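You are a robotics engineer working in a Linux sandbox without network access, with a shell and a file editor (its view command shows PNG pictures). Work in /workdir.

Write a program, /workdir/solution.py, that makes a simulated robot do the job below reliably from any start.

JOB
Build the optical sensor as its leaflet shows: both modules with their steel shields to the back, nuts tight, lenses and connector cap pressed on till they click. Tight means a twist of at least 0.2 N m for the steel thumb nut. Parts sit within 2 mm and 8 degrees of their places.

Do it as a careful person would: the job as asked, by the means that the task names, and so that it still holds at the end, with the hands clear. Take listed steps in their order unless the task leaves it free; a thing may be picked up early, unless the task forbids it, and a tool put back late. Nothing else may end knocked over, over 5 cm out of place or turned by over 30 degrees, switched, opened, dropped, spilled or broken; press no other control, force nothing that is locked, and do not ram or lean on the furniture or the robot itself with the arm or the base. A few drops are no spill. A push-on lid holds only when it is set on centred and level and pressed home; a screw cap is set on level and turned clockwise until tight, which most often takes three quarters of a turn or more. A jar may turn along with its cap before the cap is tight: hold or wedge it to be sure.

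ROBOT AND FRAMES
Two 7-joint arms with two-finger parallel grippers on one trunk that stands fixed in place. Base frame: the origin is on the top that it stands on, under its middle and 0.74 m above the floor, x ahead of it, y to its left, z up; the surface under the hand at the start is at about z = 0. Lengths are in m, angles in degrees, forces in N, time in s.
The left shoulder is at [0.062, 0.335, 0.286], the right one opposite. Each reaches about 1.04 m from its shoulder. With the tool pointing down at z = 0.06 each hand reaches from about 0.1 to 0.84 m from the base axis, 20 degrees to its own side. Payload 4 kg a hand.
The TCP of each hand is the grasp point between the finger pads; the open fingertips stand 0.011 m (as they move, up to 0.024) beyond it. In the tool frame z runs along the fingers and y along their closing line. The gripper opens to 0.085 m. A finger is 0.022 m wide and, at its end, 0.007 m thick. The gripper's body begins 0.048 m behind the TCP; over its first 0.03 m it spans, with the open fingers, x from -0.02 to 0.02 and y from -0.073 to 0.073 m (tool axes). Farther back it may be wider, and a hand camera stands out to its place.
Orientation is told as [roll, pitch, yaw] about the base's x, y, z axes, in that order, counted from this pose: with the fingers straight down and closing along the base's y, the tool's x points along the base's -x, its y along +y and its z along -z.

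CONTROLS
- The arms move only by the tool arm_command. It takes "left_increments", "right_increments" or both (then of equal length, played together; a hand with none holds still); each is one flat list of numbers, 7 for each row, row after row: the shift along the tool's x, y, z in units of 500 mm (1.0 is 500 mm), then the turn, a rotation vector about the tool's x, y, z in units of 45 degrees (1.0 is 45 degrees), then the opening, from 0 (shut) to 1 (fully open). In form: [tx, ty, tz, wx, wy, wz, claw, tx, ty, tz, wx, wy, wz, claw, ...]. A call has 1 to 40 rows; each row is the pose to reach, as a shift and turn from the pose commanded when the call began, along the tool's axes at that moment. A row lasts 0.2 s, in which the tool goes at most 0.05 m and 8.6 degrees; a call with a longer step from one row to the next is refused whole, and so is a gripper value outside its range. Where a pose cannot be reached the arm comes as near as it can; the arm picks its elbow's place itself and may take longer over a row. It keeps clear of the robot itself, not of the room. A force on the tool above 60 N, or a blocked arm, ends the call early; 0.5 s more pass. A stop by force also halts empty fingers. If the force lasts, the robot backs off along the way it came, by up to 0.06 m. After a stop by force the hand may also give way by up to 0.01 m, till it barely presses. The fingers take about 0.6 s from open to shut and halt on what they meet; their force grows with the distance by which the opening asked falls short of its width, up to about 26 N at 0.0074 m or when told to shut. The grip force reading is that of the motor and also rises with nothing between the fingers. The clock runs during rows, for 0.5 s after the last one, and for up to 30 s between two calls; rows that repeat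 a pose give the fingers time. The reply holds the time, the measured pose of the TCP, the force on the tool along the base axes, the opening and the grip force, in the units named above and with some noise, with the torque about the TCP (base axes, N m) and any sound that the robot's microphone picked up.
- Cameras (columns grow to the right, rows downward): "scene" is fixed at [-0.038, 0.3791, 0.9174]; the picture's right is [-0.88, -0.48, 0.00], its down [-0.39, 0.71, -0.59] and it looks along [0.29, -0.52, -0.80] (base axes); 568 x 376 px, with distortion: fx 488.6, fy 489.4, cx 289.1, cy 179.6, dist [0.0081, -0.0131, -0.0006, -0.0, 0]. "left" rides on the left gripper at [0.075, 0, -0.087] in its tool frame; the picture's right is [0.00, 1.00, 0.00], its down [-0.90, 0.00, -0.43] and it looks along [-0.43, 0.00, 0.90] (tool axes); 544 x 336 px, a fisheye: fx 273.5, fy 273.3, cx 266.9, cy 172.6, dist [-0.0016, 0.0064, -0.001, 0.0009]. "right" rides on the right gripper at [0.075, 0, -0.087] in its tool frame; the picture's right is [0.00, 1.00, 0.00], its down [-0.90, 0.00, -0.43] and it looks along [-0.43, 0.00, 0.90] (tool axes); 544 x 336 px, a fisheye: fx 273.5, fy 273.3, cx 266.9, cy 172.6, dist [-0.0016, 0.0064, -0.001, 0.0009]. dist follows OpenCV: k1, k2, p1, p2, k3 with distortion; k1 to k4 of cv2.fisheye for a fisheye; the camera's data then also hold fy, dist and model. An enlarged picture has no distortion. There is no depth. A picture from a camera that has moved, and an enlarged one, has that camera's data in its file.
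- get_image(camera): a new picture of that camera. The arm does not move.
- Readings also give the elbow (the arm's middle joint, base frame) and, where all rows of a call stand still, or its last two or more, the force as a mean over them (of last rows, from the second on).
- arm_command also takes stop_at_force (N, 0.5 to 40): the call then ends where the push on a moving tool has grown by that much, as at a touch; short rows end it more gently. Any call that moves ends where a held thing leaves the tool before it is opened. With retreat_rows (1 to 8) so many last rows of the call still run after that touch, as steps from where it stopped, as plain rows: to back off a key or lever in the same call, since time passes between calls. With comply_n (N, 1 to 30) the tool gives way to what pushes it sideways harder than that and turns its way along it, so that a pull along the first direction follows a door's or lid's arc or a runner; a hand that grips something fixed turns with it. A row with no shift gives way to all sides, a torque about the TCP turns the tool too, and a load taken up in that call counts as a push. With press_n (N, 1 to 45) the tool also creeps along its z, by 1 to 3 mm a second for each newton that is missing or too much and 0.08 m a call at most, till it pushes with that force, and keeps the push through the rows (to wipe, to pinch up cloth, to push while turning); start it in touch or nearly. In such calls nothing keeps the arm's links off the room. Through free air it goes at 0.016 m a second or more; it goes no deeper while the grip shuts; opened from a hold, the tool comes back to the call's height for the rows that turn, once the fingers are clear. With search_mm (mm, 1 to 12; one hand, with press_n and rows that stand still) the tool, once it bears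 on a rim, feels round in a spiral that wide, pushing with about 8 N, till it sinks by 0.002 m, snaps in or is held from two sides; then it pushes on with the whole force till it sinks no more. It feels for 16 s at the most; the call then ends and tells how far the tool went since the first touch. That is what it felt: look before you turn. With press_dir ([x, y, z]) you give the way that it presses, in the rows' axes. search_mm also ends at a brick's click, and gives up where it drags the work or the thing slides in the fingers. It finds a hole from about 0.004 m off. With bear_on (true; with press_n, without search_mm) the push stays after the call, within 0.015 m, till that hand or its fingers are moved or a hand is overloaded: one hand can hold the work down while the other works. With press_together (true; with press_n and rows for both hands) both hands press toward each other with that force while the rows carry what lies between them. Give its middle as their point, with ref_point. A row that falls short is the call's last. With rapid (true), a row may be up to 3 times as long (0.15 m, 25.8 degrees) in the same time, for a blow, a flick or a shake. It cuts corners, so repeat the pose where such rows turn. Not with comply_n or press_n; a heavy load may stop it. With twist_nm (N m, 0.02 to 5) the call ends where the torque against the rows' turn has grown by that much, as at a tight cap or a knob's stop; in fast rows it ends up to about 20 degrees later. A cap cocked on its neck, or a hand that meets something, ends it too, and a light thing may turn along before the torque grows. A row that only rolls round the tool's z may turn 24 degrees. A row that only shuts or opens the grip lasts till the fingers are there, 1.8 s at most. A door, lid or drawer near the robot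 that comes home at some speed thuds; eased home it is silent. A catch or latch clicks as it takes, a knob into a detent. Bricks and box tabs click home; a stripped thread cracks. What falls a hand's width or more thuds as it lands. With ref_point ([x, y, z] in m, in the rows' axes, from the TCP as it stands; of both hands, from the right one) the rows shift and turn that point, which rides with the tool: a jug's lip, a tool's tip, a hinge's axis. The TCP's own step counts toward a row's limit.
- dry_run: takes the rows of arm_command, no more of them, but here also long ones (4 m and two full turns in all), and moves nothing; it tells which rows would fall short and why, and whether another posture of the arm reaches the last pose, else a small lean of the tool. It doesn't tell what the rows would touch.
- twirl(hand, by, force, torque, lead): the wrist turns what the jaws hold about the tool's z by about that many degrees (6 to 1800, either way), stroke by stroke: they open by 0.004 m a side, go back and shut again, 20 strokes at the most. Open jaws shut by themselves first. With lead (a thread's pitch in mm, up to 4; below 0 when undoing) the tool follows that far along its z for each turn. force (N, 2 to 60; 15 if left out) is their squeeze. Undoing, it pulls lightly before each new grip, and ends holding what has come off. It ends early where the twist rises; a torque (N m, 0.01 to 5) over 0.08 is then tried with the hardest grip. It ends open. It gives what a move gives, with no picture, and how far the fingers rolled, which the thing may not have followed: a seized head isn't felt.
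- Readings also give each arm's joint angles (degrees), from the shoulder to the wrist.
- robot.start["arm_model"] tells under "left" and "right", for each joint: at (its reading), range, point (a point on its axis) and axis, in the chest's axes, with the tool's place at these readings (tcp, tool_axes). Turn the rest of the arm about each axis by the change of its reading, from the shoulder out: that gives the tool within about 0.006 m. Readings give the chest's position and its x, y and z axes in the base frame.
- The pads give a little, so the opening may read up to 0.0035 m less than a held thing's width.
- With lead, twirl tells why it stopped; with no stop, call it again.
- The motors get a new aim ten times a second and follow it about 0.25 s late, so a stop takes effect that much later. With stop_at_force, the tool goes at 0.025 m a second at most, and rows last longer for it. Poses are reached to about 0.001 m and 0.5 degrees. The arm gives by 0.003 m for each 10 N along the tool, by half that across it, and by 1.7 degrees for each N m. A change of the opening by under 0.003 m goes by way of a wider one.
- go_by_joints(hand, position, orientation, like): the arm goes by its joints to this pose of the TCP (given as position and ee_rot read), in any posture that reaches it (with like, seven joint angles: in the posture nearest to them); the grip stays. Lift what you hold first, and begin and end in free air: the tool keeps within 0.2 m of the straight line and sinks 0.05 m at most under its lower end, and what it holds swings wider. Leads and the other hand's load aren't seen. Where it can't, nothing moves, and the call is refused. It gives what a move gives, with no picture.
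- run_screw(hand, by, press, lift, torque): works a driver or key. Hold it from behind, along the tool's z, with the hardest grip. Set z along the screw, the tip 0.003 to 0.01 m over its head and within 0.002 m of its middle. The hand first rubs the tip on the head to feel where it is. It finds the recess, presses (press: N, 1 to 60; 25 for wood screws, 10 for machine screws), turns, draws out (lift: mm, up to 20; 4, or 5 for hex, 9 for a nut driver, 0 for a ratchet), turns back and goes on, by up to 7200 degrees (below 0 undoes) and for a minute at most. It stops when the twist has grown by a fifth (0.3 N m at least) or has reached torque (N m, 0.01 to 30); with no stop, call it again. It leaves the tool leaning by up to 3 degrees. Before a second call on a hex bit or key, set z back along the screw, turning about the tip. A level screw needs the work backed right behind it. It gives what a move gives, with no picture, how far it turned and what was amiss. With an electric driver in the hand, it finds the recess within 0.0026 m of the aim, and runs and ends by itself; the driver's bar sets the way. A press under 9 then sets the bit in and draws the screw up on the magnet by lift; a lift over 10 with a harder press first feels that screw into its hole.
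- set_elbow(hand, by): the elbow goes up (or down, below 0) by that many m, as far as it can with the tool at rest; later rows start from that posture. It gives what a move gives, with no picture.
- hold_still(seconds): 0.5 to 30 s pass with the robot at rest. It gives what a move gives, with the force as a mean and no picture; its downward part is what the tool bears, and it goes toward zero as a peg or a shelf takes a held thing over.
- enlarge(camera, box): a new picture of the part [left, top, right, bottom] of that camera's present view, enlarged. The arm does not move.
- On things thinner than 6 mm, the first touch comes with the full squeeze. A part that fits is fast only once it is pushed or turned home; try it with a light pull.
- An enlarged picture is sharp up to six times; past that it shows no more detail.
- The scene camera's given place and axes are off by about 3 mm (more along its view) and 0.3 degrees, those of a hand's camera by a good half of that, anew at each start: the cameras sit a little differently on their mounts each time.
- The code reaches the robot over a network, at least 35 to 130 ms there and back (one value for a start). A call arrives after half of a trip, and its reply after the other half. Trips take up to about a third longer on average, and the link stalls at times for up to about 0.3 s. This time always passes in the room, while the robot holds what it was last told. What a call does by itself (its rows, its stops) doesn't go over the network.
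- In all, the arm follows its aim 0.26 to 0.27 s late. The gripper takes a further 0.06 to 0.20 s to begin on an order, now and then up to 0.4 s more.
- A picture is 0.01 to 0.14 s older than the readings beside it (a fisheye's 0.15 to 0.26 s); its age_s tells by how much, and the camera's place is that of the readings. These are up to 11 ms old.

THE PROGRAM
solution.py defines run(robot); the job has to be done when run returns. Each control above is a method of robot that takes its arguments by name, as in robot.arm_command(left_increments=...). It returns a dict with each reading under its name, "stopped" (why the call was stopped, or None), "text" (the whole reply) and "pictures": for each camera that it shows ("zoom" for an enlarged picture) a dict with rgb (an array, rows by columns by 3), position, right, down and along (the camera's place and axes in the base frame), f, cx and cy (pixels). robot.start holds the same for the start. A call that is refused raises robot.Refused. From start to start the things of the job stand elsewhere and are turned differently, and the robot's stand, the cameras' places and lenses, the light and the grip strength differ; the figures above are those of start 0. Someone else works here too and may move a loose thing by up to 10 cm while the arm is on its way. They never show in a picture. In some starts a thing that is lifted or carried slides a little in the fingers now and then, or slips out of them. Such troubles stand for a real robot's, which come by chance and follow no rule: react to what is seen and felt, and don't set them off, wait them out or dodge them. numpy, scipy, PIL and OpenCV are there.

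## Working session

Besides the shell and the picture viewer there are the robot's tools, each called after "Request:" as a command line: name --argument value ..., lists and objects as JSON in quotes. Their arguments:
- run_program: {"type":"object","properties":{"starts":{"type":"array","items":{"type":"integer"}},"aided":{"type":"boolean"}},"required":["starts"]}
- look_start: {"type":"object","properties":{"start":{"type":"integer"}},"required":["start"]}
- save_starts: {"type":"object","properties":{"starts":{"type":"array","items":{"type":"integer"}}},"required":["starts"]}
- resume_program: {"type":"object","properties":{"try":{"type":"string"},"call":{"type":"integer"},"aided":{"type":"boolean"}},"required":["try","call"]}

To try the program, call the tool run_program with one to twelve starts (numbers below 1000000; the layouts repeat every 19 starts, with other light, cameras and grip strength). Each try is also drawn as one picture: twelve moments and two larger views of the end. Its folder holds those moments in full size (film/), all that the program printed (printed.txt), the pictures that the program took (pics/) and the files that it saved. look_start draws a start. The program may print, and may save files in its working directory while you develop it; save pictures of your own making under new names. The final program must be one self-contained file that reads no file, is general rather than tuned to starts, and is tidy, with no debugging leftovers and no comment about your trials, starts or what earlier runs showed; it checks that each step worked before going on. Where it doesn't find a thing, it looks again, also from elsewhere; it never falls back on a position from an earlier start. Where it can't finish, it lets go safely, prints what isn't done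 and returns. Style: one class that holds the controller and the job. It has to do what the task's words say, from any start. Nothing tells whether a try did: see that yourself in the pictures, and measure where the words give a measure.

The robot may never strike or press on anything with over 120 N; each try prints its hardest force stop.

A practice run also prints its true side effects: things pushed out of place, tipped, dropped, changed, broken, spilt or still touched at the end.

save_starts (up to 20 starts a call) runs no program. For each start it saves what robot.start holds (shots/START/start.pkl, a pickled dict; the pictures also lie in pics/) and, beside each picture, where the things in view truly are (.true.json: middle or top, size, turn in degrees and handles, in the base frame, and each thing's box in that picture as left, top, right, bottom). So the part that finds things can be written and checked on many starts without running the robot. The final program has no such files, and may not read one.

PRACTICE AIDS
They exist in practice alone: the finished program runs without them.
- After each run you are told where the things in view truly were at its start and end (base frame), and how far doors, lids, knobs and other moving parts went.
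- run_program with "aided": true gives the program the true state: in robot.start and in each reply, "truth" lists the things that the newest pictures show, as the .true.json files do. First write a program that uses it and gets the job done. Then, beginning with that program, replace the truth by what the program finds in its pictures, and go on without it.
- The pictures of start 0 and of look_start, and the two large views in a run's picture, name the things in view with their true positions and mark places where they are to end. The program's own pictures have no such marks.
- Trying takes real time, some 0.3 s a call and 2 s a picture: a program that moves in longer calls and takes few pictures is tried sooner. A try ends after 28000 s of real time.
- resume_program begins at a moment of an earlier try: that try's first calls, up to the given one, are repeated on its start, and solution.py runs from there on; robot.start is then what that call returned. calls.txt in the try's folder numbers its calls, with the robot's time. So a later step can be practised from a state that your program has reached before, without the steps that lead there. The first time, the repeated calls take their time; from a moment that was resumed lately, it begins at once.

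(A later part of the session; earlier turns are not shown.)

View /workdir/out/m1.png

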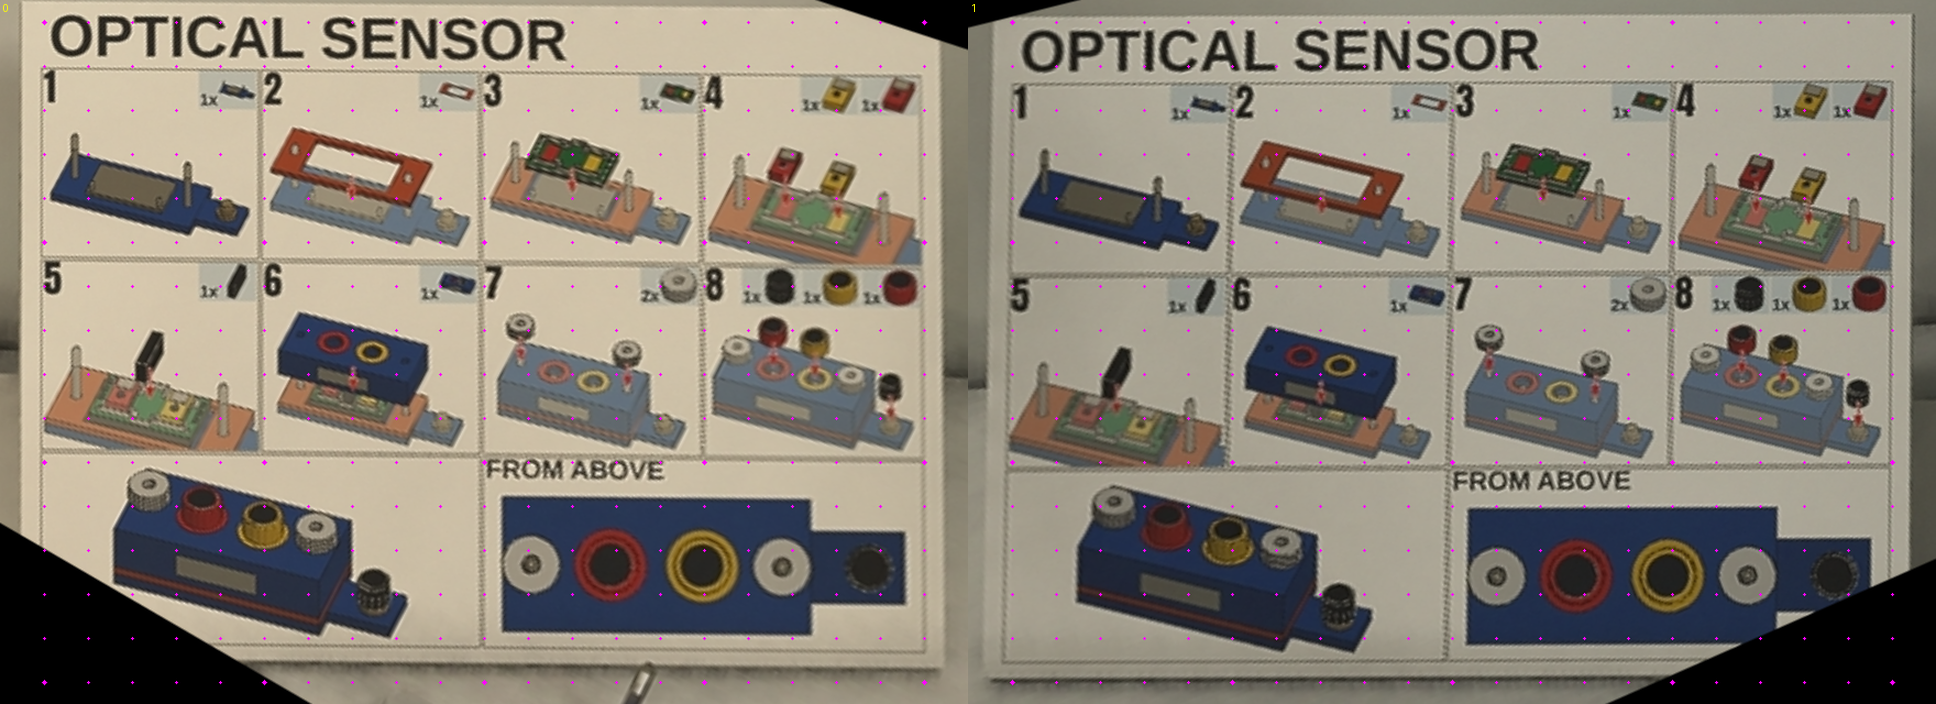

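```bash
cd /workdir; ls -la . src dev tools runs; cat src/a_head.py
```

```text
.:
total 52
drwxr-xr-x 10 agent agent  4096 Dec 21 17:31 .
drwxr-xr-x 22 root  root   4096 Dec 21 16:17 ..
drwxr-xr-x  2 agent agent  4096 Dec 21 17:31 dev
drwxr-xr-x  2 agent agent  4096 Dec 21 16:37 out
drwxr-xr-x  2 agent agent  4096 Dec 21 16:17 pics
drwxr-xr-x 19 agent agent  4096 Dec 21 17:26 runs
drwxr-xr-x 21 agent agent  4096 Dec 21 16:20 shots
-rw-r--r--  1 agent agent 10351 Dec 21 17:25 solution.py
drwxr-xr-x  2 agent agent  4096 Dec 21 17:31 src
drwxr-xr-x  3 agent agent  4096 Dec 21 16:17 start0
drwxr-xr-x  2 agent agent  4096 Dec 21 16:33 tools

dev:
total 100
drwxr-xr-x  2 agent agent 4096 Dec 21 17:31 .
drwxr-xr-x 10 agent agent 4096 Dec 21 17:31 ..
-rw-r--r--  1 agent agent 5309 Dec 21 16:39 base.py
-rw-r--r--  1 agent agent 1439 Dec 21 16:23 e1.py
-rw-r--r--  1 agent agent 1396 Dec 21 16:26 e2.py
-rw-r--r--  1 agent agent 1814 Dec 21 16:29 e3.py
-rw-r--r--  1 agent agent 3707 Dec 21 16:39 e4.py
-rw-r--r--  1 agent agent  921 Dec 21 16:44 e5.py
-rw-r--r--  1 agent agent  699 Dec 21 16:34 g1.py
-rw-r--r--  1 agent agent 1610 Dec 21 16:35 g2.py
-rw-r--r--  1 agent agent 2521 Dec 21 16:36 g3.py
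-rw-r--r--  1 agent agent 1708 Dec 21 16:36 g4.py
-rw-r--r--  1 agent agent 7981 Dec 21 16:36 geo.py
-rw-r--r--  1 agent agent 4366 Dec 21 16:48 m0.py
-rw-r--r--  1 agent agent 1123 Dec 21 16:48 m1.py
-rw-r--r--  1 agent agent 1840 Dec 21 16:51 m2.py
-rw-r--r--  1 agent agent 1803 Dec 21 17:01 m3.py
-rw-r--r--  1 agent agent  794 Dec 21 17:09 m4.py
-rw-r--r--  1 agent agent  830 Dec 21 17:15 m5.py
-rw-r--r--  1 agent agent  676 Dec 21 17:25 m6.py
-rw-r--r--  1 agent agent 4937 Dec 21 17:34 v1.py

runs:
total 76
drwxr-xr-x 19 agent agent 4096 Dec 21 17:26 .
drwxr-xr-x 10 agent agent 4096 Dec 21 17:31 ..
drwxr-xr-x  4 agent agent 4096 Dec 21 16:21 002_start7
drwxr-xr-x  3 agent agent 4096 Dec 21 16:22 003_start7
drwxr-xr-x  4 agent agent 4096 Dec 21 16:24 004_start7
drwxr-xr-x  4 agent agent 4096 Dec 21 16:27 005_start17
drwxr-xr-x  4 agent agent 4096 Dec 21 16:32 006_start9
drwxr-xr-x  4 agent agent 4096 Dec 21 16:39 007_start9
drwxr-xr-x  4 agent agent 4096 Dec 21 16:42 008_start9
drwxr-xr-x  4 agent agent 4096 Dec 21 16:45 009_start16
drwxr-xr-x  4 agent agent 4096 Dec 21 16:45 009_start5
drwxr-xr-x  4 agent agent 4096 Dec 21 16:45 009_start9
drwxr-xr-x  4 agent agent 4096 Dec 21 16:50 010_start11
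drwxr-xr-x  4 agent agent 4096 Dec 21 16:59 011_start11
drwxr-xr-x  4 agent agent 4096 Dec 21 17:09 012_start11
drwxr-xr-x  4 agent agent 4096 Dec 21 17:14 013_start11
drwxr-xr-x  4 agent agent 4096 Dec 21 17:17 014_start2
drwxr-xr-x  4 agent agent 4096 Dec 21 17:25 015_start13
drwxr-xr-x  4 agent agent 4096 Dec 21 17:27 016_start13

src:
total 16
drwxr-xr-x  2 agent agent 4096 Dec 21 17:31 .
drwxr-xr-x 10 agent agent 4096 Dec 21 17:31 ..
-rw-r--r--  1 agent agent 7466 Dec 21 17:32 a_head.py

tools:
total 16
drwxr-xr-x  2 agent agent 4096 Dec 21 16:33 .
drwxr-xr-x 10 agent agent 4096 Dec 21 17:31 ..
-rw-r--r--  1 agent agent  803 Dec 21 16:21 mont.py
-rw-r--r--  1 agent agent  263 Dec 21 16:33 show.py
import itertools

import cv2
import numpy as np
from scipy.spatial.transform import Rotation

MM = 0.001


# ---------------------------------------------------------------- geometry

def shift(x=0.0, y=0.0, z=0.0):
    pose = np.eye(4)
    pose[:3, 3] = x, y, z
    return pose


def turn(axis, degrees):
    i, j = {"x": (1, 2), "y": (2, 0), "z": (0, 1)}[axis]
    cos, sin = np.cos(np.radians(degrees)), np.sin(np.radians(degrees))
    pose = np.eye(4)
    pose[i, i], pose[i, j], pose[j, i], pose[j, j] = cos, -sin, sin, cos
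    return pose


def flat(x, y, z, yaw):
    return shift(x, y, z) @ turn("z", yaw)


def twist(step):
    """The pose for a shift (m) and a rotation vector (rad)."""
    pose = shift(*step[:3])
    pose[:3, :3] = Rotation.from_rotvec(step[3:]).as_matrix()
    return pose


def between(a, b):
    """Shift and rotation vector that lead from pose a to pose b, in a's axes."""
    pose = np.linalg.inv(a) @ b
    return np.r_[pose[:3, 3], Rotation.from_matrix(pose[:3, :3]).as_rotvec()]


def apply(pose, points):
    return np.asarray(points) @ pose[:3, :3].T + pose[:3, 3]


def yaw_of(pose):
    return np.degrees(np.arctan2(pose[1, 0], pose[0, 0]))


def box(x0, x1, y0, y1, *heights):
    """Corners of an upright box, given in mm."""
    return np.array(list(itertools.product((x0, x1), (y0, y1), heights))) * MM


def disc(x, y, radius, *heights):
    """Points on the rims of an upright cylinder, given in mm."""
    angles = np.linspace(0, 2 * np.pi, 36, endpoint=False)
    return np.array([(x + radius * np.cos(a), y + radius * np.sin(a), z) for z in heights for a in angles]) * MM


# ---------------------------------------------------------------- pictures

HUES = {"red": 30, "orange": 45, "yellow": 76, "green": 165, "blue": 245}


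def colour_maps(rgb):
    """For each colour, how much of it each pixel shows, with the table taken as grey."""
    image = cv2.GaussianBlur(rgb.astype(np.float32), (0, 0), 0.8)
    sample = image[::4, ::4].reshape(-1, 3)
    grey = sample[(np.ptp(sample, axis=1) < 0.3 * sample.max(1)) & (sample.max(1) > 60)]
    table = np.median(grey, 0) if len(grey) > 50 else np.full(3, 140, np.float32)
    red, green, blue = (image / table).transpose(2, 0, 1)
    light = (red + green + blue) / 3 + 0.07
    a, b = (red - green) / light, (red + green - 2 * blue) / light / 3 ** 0.5
    maps = {"light": np.log(light), "black": np.clip(1.0 - light - 0.5 * light * np.hypot(a, b), 0, 1)}
    for name, hue in HUES.items():
        cos, sin = np.float32([np.cos(np.radians(hue)), np.sin(np.radians(hue))])
        maps[name] = np.maximum(0, a * cos + b * sin - np.abs(b * cos - a * sin)) / 2
    return maps


def project(view, points):
    """Pixels and depths of points in a picture without distortion."""
    local = (points - view["pose"][:3, 3]) @ view["pose"][:3, :3]
    depth = np.maximum(local[..., 2], 1e-3)
    return local[..., :2] / depth[..., None] * view["f"] + view["centre"], depth


def on_plane(view, pixels, height):
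    """Where the rays through pixels meet a level plane."""
    rays = np.c_[(pixels - view["centre"]) / view["f"], np.ones(len(pixels))] @ view["pose"][:3, :3].T
    origin = view["pose"][:3, 3]
    return origin + rays * ((height - origin[2]) / np.minimum(rays[:, 2:], -1e-3))


def sample(image, pixels):
    """Values at pixels (rows by columns by 2); not a number outside the picture."""
    pixels = np.float32(pixels)
    return cv2.remap(image, pixels[..., 0], pixels[..., 1], cv2.INTER_LINEAR, borderValue=np.nan)


def outline(view, corners, count=56):
    """Points along the outline of a convex shape, and its outward normals in the picture."""
    pixels = project(view, corners)[0]
    start = cv2.convexHull(np.float32(pixels), returnPoints=False)[:, 0]
    end = np.roll(start, -1)
    sides = pixels[end] - pixels[start]
    lengths = np.hypot(*sides.T) + 1e-9
    ends = np.cumsum(lengths)
    along = (np.arange(count) + 0.5) / count * ends[-1]
    side = np.searchsorted(ends, along)
    back = ((ends[side] - along) / lengths[side])[:, None]
    points = corners[start[side]] * back + corners[end[side]] * (1 - back)
    return points, sides[side, ::-1] * (1, -1) / lengths[side, None]


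def find_edges(view, corners, colour, sign, reach):
    """Looks across a shape's outline for the edge of a colour that lies inside (1), outside (-1) or either (0).

    Gives the outline's points, the ways in which they would have to move, how far (m), and the edges' contrast.
    """
    points, normals = outline(view, corners)
    pixels, depth = project(view, points)
    scale = depth / view["f"]
    span = max(reach / scale.mean(), 2.0)
    pace = max(0.5, span / 16)
    steps = np.arange(-span - 2 * pace, span + 2.01 * pace, pace)
    profile = sample(view["maps"][colour], pixels[:, None] + normals[:, None] * steps[:, None])
    slope = np.nan_to_num(profile[:, :-4] - profile[:, 4:])
    slope, steps = (slope * sign if sign else np.abs(slope)), steps[2:-2]
    peaks = (slope[:, 1:-1] >= slope[:, :-2]) & (slope[:, 1:-1] >= slope[:, 2:])
    best = np.argmax(slope[:, 1:-1] * peaks * np.exp(-0.5 * (steps[1:-1] / span) ** 2), 1) + 1
    rows = np.arange(len(best))
    before, top, after = (slope[rows, best + k] for k in (-1, 0, 1))
    offset = steps[best] + pace * np.clip((before - after) / np.minimum(2 * (before - 2 * top + after), -1e-6), -1, 1)
    lean = np.sum(normals * (pixels - view["centre"]), 1) / view["f"]
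    ways = np.c_[normals, -lean] @ view["pose"][:3, :3].T
    return points, ways, offset * scale, top * peaks[rows, best - 1], scale.mean()


LYING = np.array([0.05, 0.05, 1e-5, 1e-5, 1e-5, 1.0])
EDGE_CONTRAST = {"light": 0.03, "black": 0.08}
EDGE_NOISE = 0.4 * MM


def edge_equations(view, marks, pose, reach):
    """Weighted rows that tell how a part's marks would have to move to lie on the picture's edges, and a score."""
    rows, scores = [], []
    for corners, colour, sign in marks:
        points, ways, offset, contrast, pixel = find_edges(view, apply(pose, corners), colour, sign, reach)
        seen = contrast > EDGE_CONTRAST.get(colour, 0.05)
        weight = np.sqrt(seen / (1 + (offset / max(reach / 3, 0.7 * pixel)) ** 2) / 4) / max(EDGE_NOISE, pixel)
        rows.append(np.c_[ways, np.cross(points, ways), offset] * weight[:, None])
        scores.append(np.mean(seen & (np.abs(offset) < max(0.6 * MM, 1.1 * pixel))))
    return np.vstack(rows), np.mean(scores)


def about(rows, pose):
    """The rows' left sides for a shift and turn in a pose's own axes."""
    axes, origin = pose[:3, :3], pose[:3, 3]
    return np.c_[rows[:, :3] @ axes, (rows[:, 3:6] - np.cross(origin, rows[:, :3])) @ axes]


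def fit(view, marks, guess, freedom=LYING, reaches=(5, 4, 2.5, 1.5, 1, 1), axes=None):
    """Moves a part from a guessed pose till its marks lie on the picture's edges; gives the pose and a score.

    freedom holds the likely errors of the guess, along and about the given axes (else the upright ones).
    """
    axes = shift(*guess[:3, 3]) if axes is None else axes
    state = np.zeros(6)
    for reach in reaches:
        pose = axes @ twist(state) @ np.linalg.inv(axes) @ guess
        rows, score = edge_equations(view, marks, pose, reach * MM)
        left = about(rows, axes @ shift(*state[:3]))
        state += np.linalg.solve(left.T @ left + np.diag(freedom ** -2), left.T @ rows[:, 6] - state / freedom ** 2)
    return axes @ twist(state) @ np.linalg.inv(axes) @ guess, score
```

```bash
cd /workdir; cat dev/base.py; echo ------; cat dev/m0.py; echo ------; cat dev/v1.py
```

```text
import numpy as np, cv2, pickle, time, os
from scipy.spatial.transform import Rotation as Rot
R0=np.diag([-1.,1,-1])
def rpy(r,p,y): return Rot.from_euler('xyz',[r,p,y],degrees=True).as_matrix()@R0
def down(yaw): return rpy(0,0,yaw)
def project(pic,P):
    P=np.asarray(P,float).reshape(-1,3)-pic['position']
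    c=np.stack([P@pic['right'],P@pic['down'],P@pic['along']],1)
    if pic.get('model')=='fisheye':
        r=np.hypot(c[:,0],c[:,1]); th=np.arctan2(r,c[:,2]); k=pic['dist']
        d=th*(1+k[0]*th**2+k[1]*th**4+k[2]*th**6+k[3]*th**8)/np.maximum(r,1e-9)
        x,y=c[:,0]*d,c[:,1]*d
    else:
        x,y=c[:,0]/c[:,2],c[:,1]/c[:,2]
        if 'dist' in pic:
            k=pic['dist']; r2=x*x+y*y; g=1+k[0]*r2+k[1]*r2*r2+k[4]*r2**3
            x,y=x*g+2*k[2]*x*y+k[3]*(r2+2*x*x),y*g+k[2]*(r2+2*y*y)+2*k[3]*x*y
    return np.stack([x*pic['f']+pic['cx'],y*pic.get('fy',pic['f'])+pic['cy']],1)
class Ex:
    def __init__(s,robot):
        s.r=robot; s.last=robot.start; s.grip={'left':1.,'right':1.}; s.log=[]
        s.lens={h:dict(robot.start['pictures'][h]) for h in ('left','right') if h in robot.start.get('pictures',{})}
        s.truth={}
        s.upd(robot.start)
    def upd(s,rep):
        if 'left_position' in rep: s.last=rep
        for t in rep.get('truth',[]) if isinstance(rep.get('truth',[]),list) else rep['truth']['things']:
            n=t['name']
            if 'nut' in n:
                n='nut0' if 'nut0' not in s.truth or np.linalg.norm(np.subtract(s.truth['nut0']['centre'],t['centre']))<0.02 else 'nut1'
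            s.truth[n]=t
        return rep
    def pose(s,h): return np.array(s.last[h+'_position']),rpy(*s.last[h+'_ee_rot'])
    def rows(s,h,p,R,grip=None,step=0.045,ang=8.):
        p0,Ra=s.pose(h); d=Ra.T@(np.asarray(p)-p0); w=Rot.from_matrix(Ra.T@R).as_rotvec()
        n=max(1,int(np.ceil(max(np.linalg.norm(d)/step,np.degrees(np.linalg.norm(w))/ang))))
        g=s.grip[h] if grip is None else grip
        return [[*(d*k/n/0.5),*(np.degrees(w)*k/n/45),g] for k in range(1,n+1)]
    def move(s,h,p,R,grip=None,step=0.045,ang=8.,hold=0,**kw):
        rows=s.rows(h,p,R,grip,step,ang); rows+= [rows[-1]]*hold
        s.grip[h]=rows[-1][-1]
        rep=s.upd(s.r.arm_command(**{h+'_increments':[float(v) for r in rows[:40] for v in r]},**kw))
        if len(rows)>40 and not rep['stopped']: return s.move(h,p,R,grip,step,ang,hold,**kw)
        return rep
    def cam(s,h):
        p,R=s.pose(h); c=dict(s.lens[h]); a=np.radians(25.5)
        c.update(position=p+R@[0.075,0,-0.087],right=R@[0,1,0],down=R@[-np.cos(a),0,-np.sin(a)],along=R@[-np.sin(a),0,np.cos(a)])
        return c
    def zoom(s,h,P,rad,tag=''):
        c=s.cam(h); uv=project(c,P)[0]; H,W=c['rgb'].shape[:2]
        hh=max(rad/np.linalg.norm(P-c['position'])*c['f'],H/12); ww=hh*W/H
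        u=np.clip(uv[0],ww,W-ww); v=np.clip(uv[1],hh,H-hh)
        rep=s.r.enlarge(camera=h,box=[int(u-ww),int(v-hh),int(u+ww),int(v+hh)]); s.upd(rep)
        z=rep['pictures']['zoom']; s.log.append(dict(tag=tag,hand=h,pic=z,pose=s.pose(h),joints=s.last[h+'_joint angles'],truth=rep.get('truth')))
        return rep
    def save(s,name): pickle.dump(s.log,open(name,'wb'))
def Rz(a): return Rot.from_euler('z',a,degrees=True).as_matrix()
def Ry(a): return Rot.from_euler('y',a,degrees=True).as_matrix()
def ik(h,p,R):
    sg=1 if h=='left' else -1
    w=np.asarray(p)-0.3095*R[:,2]-[0.06,0.33*sg,0.286]
    az=np.degrees(np.arctan2(w[1],w[0])); r=np.hypot(w[0],w[1]); d=np.linalg.norm(w)
    L1,L2=0.4208,0.3143
    if not 0.25<d<0.725: return None
    q4=180-np.degrees(np.arccos((L1*L1+L2*L2-d*d)/(2*L1*L2)))
    q2=90-np.degrees(np.arctan2(w[2],r))-np.degrees(np.arccos((L1*L1+d*d-L2*L2)/(2*L1*d)))
    a5,q6,a7=Rot.from_matrix((Rz(az)@Ry(q2+q4)).T@R@Rz(180)).as_euler('ZYZ',degrees=True)
    if abs(a5)>90: a5=(a5+360)%360-180; a7=(a7+360)%360-180; q6=-q6
    return [float(v) for v in (-sg*az,q2,0,q4,sg*a5,q6,sg*a7)]
def eul(R): return [float(v) for v in Rot.from_matrix(R@R0).as_euler('xyz',degrees=True)]
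def jgo(e,h,p,R):
    return e.upd(e.r.go_by_joints(hand=h,position=[float(v) for v in p],orientation=eul(R),like=ik(h,p,R)))
def turnto(e,h,p,yaw,tilt=0):
    """cartesian move that winds the yaw so the last joint stays in range"""
    sg=1 if h=='left' else -1
    p0,Ra=e.pose(h); y0=np.degrees(np.arctan2(-Ra[0,1],Ra[1,1]))
    t0=Rot.from_matrix(down(y0).T@Ra).as_rotvec(degrees=True)[1]
    def un(p,y):
        az=np.degrees(np.arctan2(p[1]-0.33*sg,p[0]-0.06)); return az+(y-az)%360
    a,b=un(p0,y0),un(p,yaw); n=int(abs(a-b)//120)+1
    for k in range(1,n+1):
        rep=e.move(h,p0+(np.asarray(p)-p0)*k/n,down(a+(b-a)*k/n)@Ry(t0+(tilt-t0)*k/n))
    return rep
def park(e,h):
    sg=1 if h=='left' else -1
    p,R=e.pose(h); e.move(h,[p[0]-0.03,p[1],0.36],R)
    jgo(e,h,[0.36,0.42*sg,0.36],down(90*sg+15*sg))
def square(s,h,P,rad,tag=''):
    c=s.cam(h); uv=project(c,P)[0]
    hh=max(rad/np.linalg.norm(P-c['position'])*c['f'],45)
    u=np.clip(uv[0],hh,544-hh); v=np.clip(uv[1],10,326); hv=min(hh,v,336-v)
    rep=s.r.enlarge(camera=h,box=[int(u-hh),int(v-hv),int(u+hh),int(v+hv)]); s.upd(rep)
    z=rep['pictures']['zoom']; s.log.append(dict(tag=tag,hand=h,pic=z,pose=s.pose(h),joints=s.last[h+'_joint angles'],truth=rep.get('truth'),width=s.last[h+'_gripper_width']))
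    return rep
------
def tip(w): return (10.8+np.sqrt(57.5**2-(w*500-5.5)**2)-44)/1000
class M(Ex):
    def __init__(s,robot):
        super().__init__(robot); s.cmd={h:s.pose(h) for h in ('left','right')}; s.n={'left':0,'right':0}
        s.scene=pickle.load(open('/workdir/shots/11/start.pkl','rb'))['pictures']['scene'] if 'scene' not in robot.start.get('pictures',{}) else robot.start['pictures']['scene']
        if not s.lens: s.lens=pickle.load(open('/workdir/shots/11/start.pkl','rb'))['pictures']
    def rows(s,h,p,R,grip=None,step=0.045,ang=8.):
        p0,Ra=s.cmd[h]; d=Ra.T@(np.asarray(p)-p0); w=Rot.from_matrix(Ra.T@R).as_rotvec()
        n=max(1,int(np.ceil(max(np.linalg.norm(d)/step,np.degrees(np.linalg.norm(w))/ang))))
        g=s.grip[h] if grip is None else grip
        return [[*(d*k/n/0.5),*(np.degrees(w)*k/n/45),g] for k in range(1,n+1)]
    def sync(s,h): s.cmd[h]=s.pose(h); s.n[h]=1
    def move(s,h,p,R,grip=None,step=0.045,ang=8.,hold=0,**kw):
        rows=s.rows(h,p,R,grip,step,ang); rows+= [rows[-1]]*hold
        assert len(rows)<=40
        s.grip[h]=rows[-1][-1]
        rep=s.upd(s.r.arm_command(**{h+'_increments':[float(v) for r in rows for v in r]},**kw))
        pm,Rm=s.pose(h); p=np.asarray(p,float)
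        if rep['stopped'] or np.linalg.norm(pm-p)>0.004 or set(kw)-{'stop_at_force'}: s.sync(h)
        else:
            s.n[h]=min(s.n[h]+1,6); g=1/s.n[h]
            s.cmd[h]=(p+g*(pm-p),R@Rot.from_rotvec(g*Rot.from_matrix(R.T@Rm).as_rotvec()).as_matrix())
        return rep
    def say(s,h,tag,rep=None):
        L=s.last; txt=''
        if rep:
            txt=' | '.join(l for l in rep['text'].split('\n') if not any(l.startswith(k) for k in ('left_','right_','t:','chest','truth')))[:400]
        print(f"{tag}: t={L['t']:.0f} p={np.round(np.array(L[h+'_position'])*1000,1)} r={L[h+'_ee_rot']} F={L[h+'_contact_force']} T={L[h+'_torque']} w={L[h+'_gripper_width']} g={L[h+'_finger_force']} {txt}")
    def look(s,P,rad,tag):
        c=s.scene; H,W=c['rgb'].shape[:2]
        uv=project(c,P)[0]; hh=max(32,rad/np.linalg.norm(P-c['position'])*c['f'])
        b=[max(0,int(uv[0]-hh*1.5)),max(0,int(uv[1]-hh)),min(W,int(uv[0]+hh*1.5)),min(H,int(uv[1]+hh))]
        r=s.upd(s.r.enlarge(camera='scene',box=b)); s.log.append(dict(tag=tag,pic=r['pictures']['zoom'],truth=r.get('truth')))
    def goto(s,h,p,yaw):
        sg=1 if h=='left' else -1
        p0,Ra=s.cmd[h]; y0=np.degrees(np.arctan2(-Ra[0,1],Ra[1,1]))
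        def un(p,y):
            az=np.degrees(np.arctan2(p[1]-0.33*sg,p[0]-0.06)); return az+(y-az)%360
        a,b=un(p0,y0),un(p,yaw); n=int(abs(a-b)//120)+1
        for k in range(1,n+1): rep=s.move(h,p0+(np.asarray(p)-p0)*k/n,down(a+(b-a)*k/n),step=0.03)
        return rep
    def rel(s,h,p,yaw):
        sg=1 if h=='left' else -1
        return abs((yaw-np.degrees(np.arctan2(p[1]-0.33*sg,p[0]-0.06)))%360-180)
    def xy(s,n): return np.array(s.truth[n]['centre'][:2]),s.truth[n]['yaw']
    def base(s):
        c,y=s.xy('sensor base'); return c-0.0195*Rz(y)[:2,0],y
    def pick(s,h,name,w,ztip,opts,tgt):
        c,y=s.xy(name); b,by=s.base()
        if opts is None: off=(by-y); y0=None
        best=min(opts,key=lambda o:max(s.rel(h,c,y+o),s.rel(h,b,by+o)))
        op=min(1,(w+0.014)/0.085); z=ztip+tip(w)
        s.grip[h]=op; s.goto(h,[*c,0.12],y+best); R=down(y+best)
        s.move(h,[*c,z+0.02],R,step=0.02); square(s,h,np.array([*c,ztip]),0.04+w/2,'pre '+name)
        rep=s.move(h,[*c,z],R,step=0.003,stop_at_force=3); s.say(h,'down '+name,rep)
        rep=s.move(h,*s.cmd[h],grip=0,hold=2); s.say(h,'shut',rep)
        pm,Rm=s.pose(h)
        rep=s.move(h,[*c,0.13],R,step=0.02); s.say(h,'up',rep)
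        square(s,h,s.pose(h)[0]-[0,0,0.02],0.04+w/2,'held '+name)
        d=Rz(-y)[:2,:2]@(pm[:2]-c); d[0 if best%180==90 else 1]=0
        return best,d,pm[2]
    def over(s,h,off,d,tgt,z):
        b,by=s.base(); p=b+Rz(by)[:2,:2]@(np.array(tgt)/1000+d)
        s.goto(h,[*p,0.13],by+off); R=down(by+off); s.move(h,[*p,z],R,step=0.015); s.say(h,'over'); return p,R
    def release(s,h,w,tag):
        rep=s.move(h,*s.cmd[h],grip=min(1,(w+0.008)/0.085),hold=2); s.say(h,'open',rep)
        p,R=s.cmd[h]; s.move(h,[*p[:2],0.13],R,step=0.02); b,by=s.base()
        square(s,h,np.array([*b,0.02]),0.08,'done '+tag)
        print({k:(t['centre'],t['yaw']) for k,t in s.truth.items() if tag in k or 'base' in k})
------
import pickle,sys,time
sys.path.insert(0,'/workdir/tools'); from mont import mont
exec(open('/workdir/src/a_head.py').read())
np.set_printoptions(precision=2,suppress=True,linewidth=200)
def mkview(p,corr=np.eye(4)):
    u,_,vt=np.linalg.svd(np.c_[p['right'],p['down'],p['along']]); T=shift(*p['position']); T[:3,:3]=u@vt
    return dict(pose=T@corr,raw=T,f0=p['f'],f=p['f'],centre=np.array([p['cx'],p['cy']]),maps=colour_maps(p['rgb']),rgb=p['rgb'])
from scipy.optimize import least_squares
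def draw(v,marks,pose,im=None,k=1.5,col=(0,255,255)):
    if im is None: im=cv2.resize(v['rgb'],None,fx=k,fy=k,interpolation=cv2.INTER_CUBIC)
    for c,_,_ in marks:
        for u in np.round((project(v,outline(v,apply(pose,c),150)[0])[0]+.5)*k-.5).astype(int):
            if 0<=u[0]<im.shape[1] and 0<=u[1]<im.shape[0]: im[u[1],u[0]]=col
    return im
def tune(groups,P,free,cam=None,its=(3,2,1.5,1,1),show=None,cols=4):
    """groups: (views, shapes(P), [x,y,z,yaw] mm/deg). cam: 6 numbers (mm, deg); 'c0'.. in free makes them free"""
    P=dict(P); names=list(free)
    for i,g in enumerate(groups):
        for k,val in zip('xyzw',g[2]): P.setdefault(f'{k}_{i}',val)
        names+=[f'{k}_{i}' for k in 'xyw']
    for i in range(6): P.setdefault(f'c{i}',0. if cam is None else cam[i])
    def setup(P):
        K=twist(np.r_[[P[f'c{i}']*MM for i in range(3)],np.radians([P[f'c{i}'] for i in range(3,6)])])
        for i,(vs,sh,_) in enumerate(groups):
            T=flat(P[f'x_{i}']*MM,P[f'y_{i}']*MM,(P[f'z_{i}']+P.get('Z',0))*MM,P[f'w_{i}']); S=sh(P)
            for v in vs: v['pose']=v['raw']@K; v['f']=v['f0']*(1+P.get('df',0)/100); yield v,S,T
    def res(P,reach):
        o=[];w=[]
        for v,S,T in setup(P):
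            for c,col,sg in S:
                _,_,off,con,px=find_edges(v,apply(T,c),col,sg,reach*MM); o.append(off/MM); w.append(con>EDGE_CONTRAST.get(col,0.05))
        return np.concatenate(o),np.concatenate(w)
    for reach in its:
        r,w=res(P,reach); J=[]
        for n in names:
            d=0.02 if n[0]=='c' and n[1:] in '345' else 0.1
            a=(res({**P,n:P[n]+d},reach)[0]-res({**P,n:P[n]-d},reach)[0]); w&=np.abs(a)<0.5; J.append(a/2/d)
        J=np.array(J).T; W=w/(1+(r/(reach/5))**2)
        dx=np.linalg.solve(J.T@(J*W[:,None])+np.eye(len(names))*0.02,-J.T@(r*W))
        for n,d in zip(names,dx): P[n]+=d
    r,w=res(P,1); print({n:round(float(P[n]),2) for n in names},'mad',round(np.median(np.abs(r[w])),3),'seen',round(w.mean(),2))
    if show: mont([draw(v,S,T) for j,(v,S,T) in enumerate(setup(P)) if j in show],'/workdir/out/m1.png',cols,0.6)
    return P
def tr(l,name,z=0,dx=0):
    t=[t for t in l['truth'] if name in t['name']][0]; y=np.radians(t['yaw'])
    return [t['centre'][0]*1000+dx*np.cos(y),t['centre'][1]*1000+dx*np.sin(y),z,t['yaw']]
def base_sh(P): return [(box(-P['bl'],P['bl'],-P['bw'],P['bw'],P['b0'],P['b1']),'blue',1),(box(55,P['tl'],-P['tw'],P['tw'],P['b0'],P['b1']),'blue',1),(box(-P['pl'],P['pl'],-P['pw'],P['pw'],8,P['pz']),'blue',-1),(np.r_[disc(P['cx'],0,P['cr'],8,P['cz']),disc(P['cx'],0,P['pr'],P['ph'])],'blue',-1)]
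def hood_sh(P): return [(box(-P['hl'],P['hl'],-P['hw'],P['hw'],P['h0'],P['hz']),'blue',1),(disc(-P['rx'],0,P['rr'],P['rz']),'red',1),(disc(P['rx'],0,P['rr'],P['rz']),'yellow',1)]
def gask_sh(P): return [(box(-P['gl'],P['gl'],-P['gw'],P['gw'],P['g0'],P['gz']),'orange',1),(box(-P['wl'],P['wl'],-P['ww'],P['ww'],P['wz']),'orange',-1),(disc(-52,0,P['gr'],P['wz']),'orange',-1),(disc(52,0,P['gr'],P['wz']),'orange',-1)]
def board_sh(P): return [(box(-P['ol'],P['ol'],-P['ow'],P['ow'],P['oz']),'green',1),(box(-P['ax']-P['al'],-P['ax']+P['al'],-P['aw'],P['aw'],P['az']),'red',1),(box(P['ax']-P['al'],P['ax']+P['al'],-P['aw'],P['aw'],P['az']),'yellow',1)]
P0=dict(bl=63.8,bw=27.8,b0=2,b1=7.8,tl=103,tw=15,pl=35,pw=19,pz=12,cx=88,cr=9.1,cz=11.4,pr=6,ph=20,hl=64,hw=28,h0=0,hz=30,rx=19,rr=15.1,rz=30.1,gl=64,gw=28,g0=0,gz=5,wl=38,ww=22,wz=5,gr=3.6,ol=36,ow=20,oz=8,ax=19,al=6,aw=10,az=8)
P0.update(bl=63.7,bw=27.7,b0=1.5,b1=7.6,tl=102.7,tw=14.7,pz=12,cz=12,ph=20,pr=5.5,rr=15,rz=30.2,az=8.3)
def gask_sh(P): return [(box(-P['gl'],P['gl'],-P['gw'],P['gw'],P['g0'],P['gz']),'orange',1)]
def mod_sh(P,c='red'): return [(box(-P['ml'],P['ml'],-P['mw'],P['mw'],P['m0'],P['mz']),c,1),(box(-P['sl'],P['sl'],P['s0'],P['s1'],P['mz'],P['sz']),c,-1),(disc(0,P['dy'],P['dr'],P['dz']),c,-1)]
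def baf_sh(P): return [(box(-P['fl'],P['fl'],-P['fw'],P['fw'],P['f0'],P['fz']),'black',1)]
def bar_sh(P,c='red'): return [(disc(0,0,P['lr'],P['l0'],P['lz']),c,1),(disc(0,0,P['li'],P['lh']),c,-1)]
def cap_sh(P): return [(disc(0,0,P['kr'],P['k0'],P['kz']),'black',1)]
def nut_sh(P): return [(disc(0,0,P['nr'],P['nz']),'light',0),(disc(0,0,P['ni'],P['nz']),'light',0)]
P0.update(ml=7.4,mw=12.9,m0=1,mz=7,sl=5.7,s0=2,s1=11.2,sz=8.5,dy=-4,dr=2.75,dz=7.3,fl=4,fw=16.5,f0=0.5,fz=16.5,lr=11.8,l0=3,lz=17,li=9,lh=17.5,kr=9.7,k0=1,kz=16,nr=12,nz=15,ni=3.8)
P0.update(Z=0.,df=0.)
```

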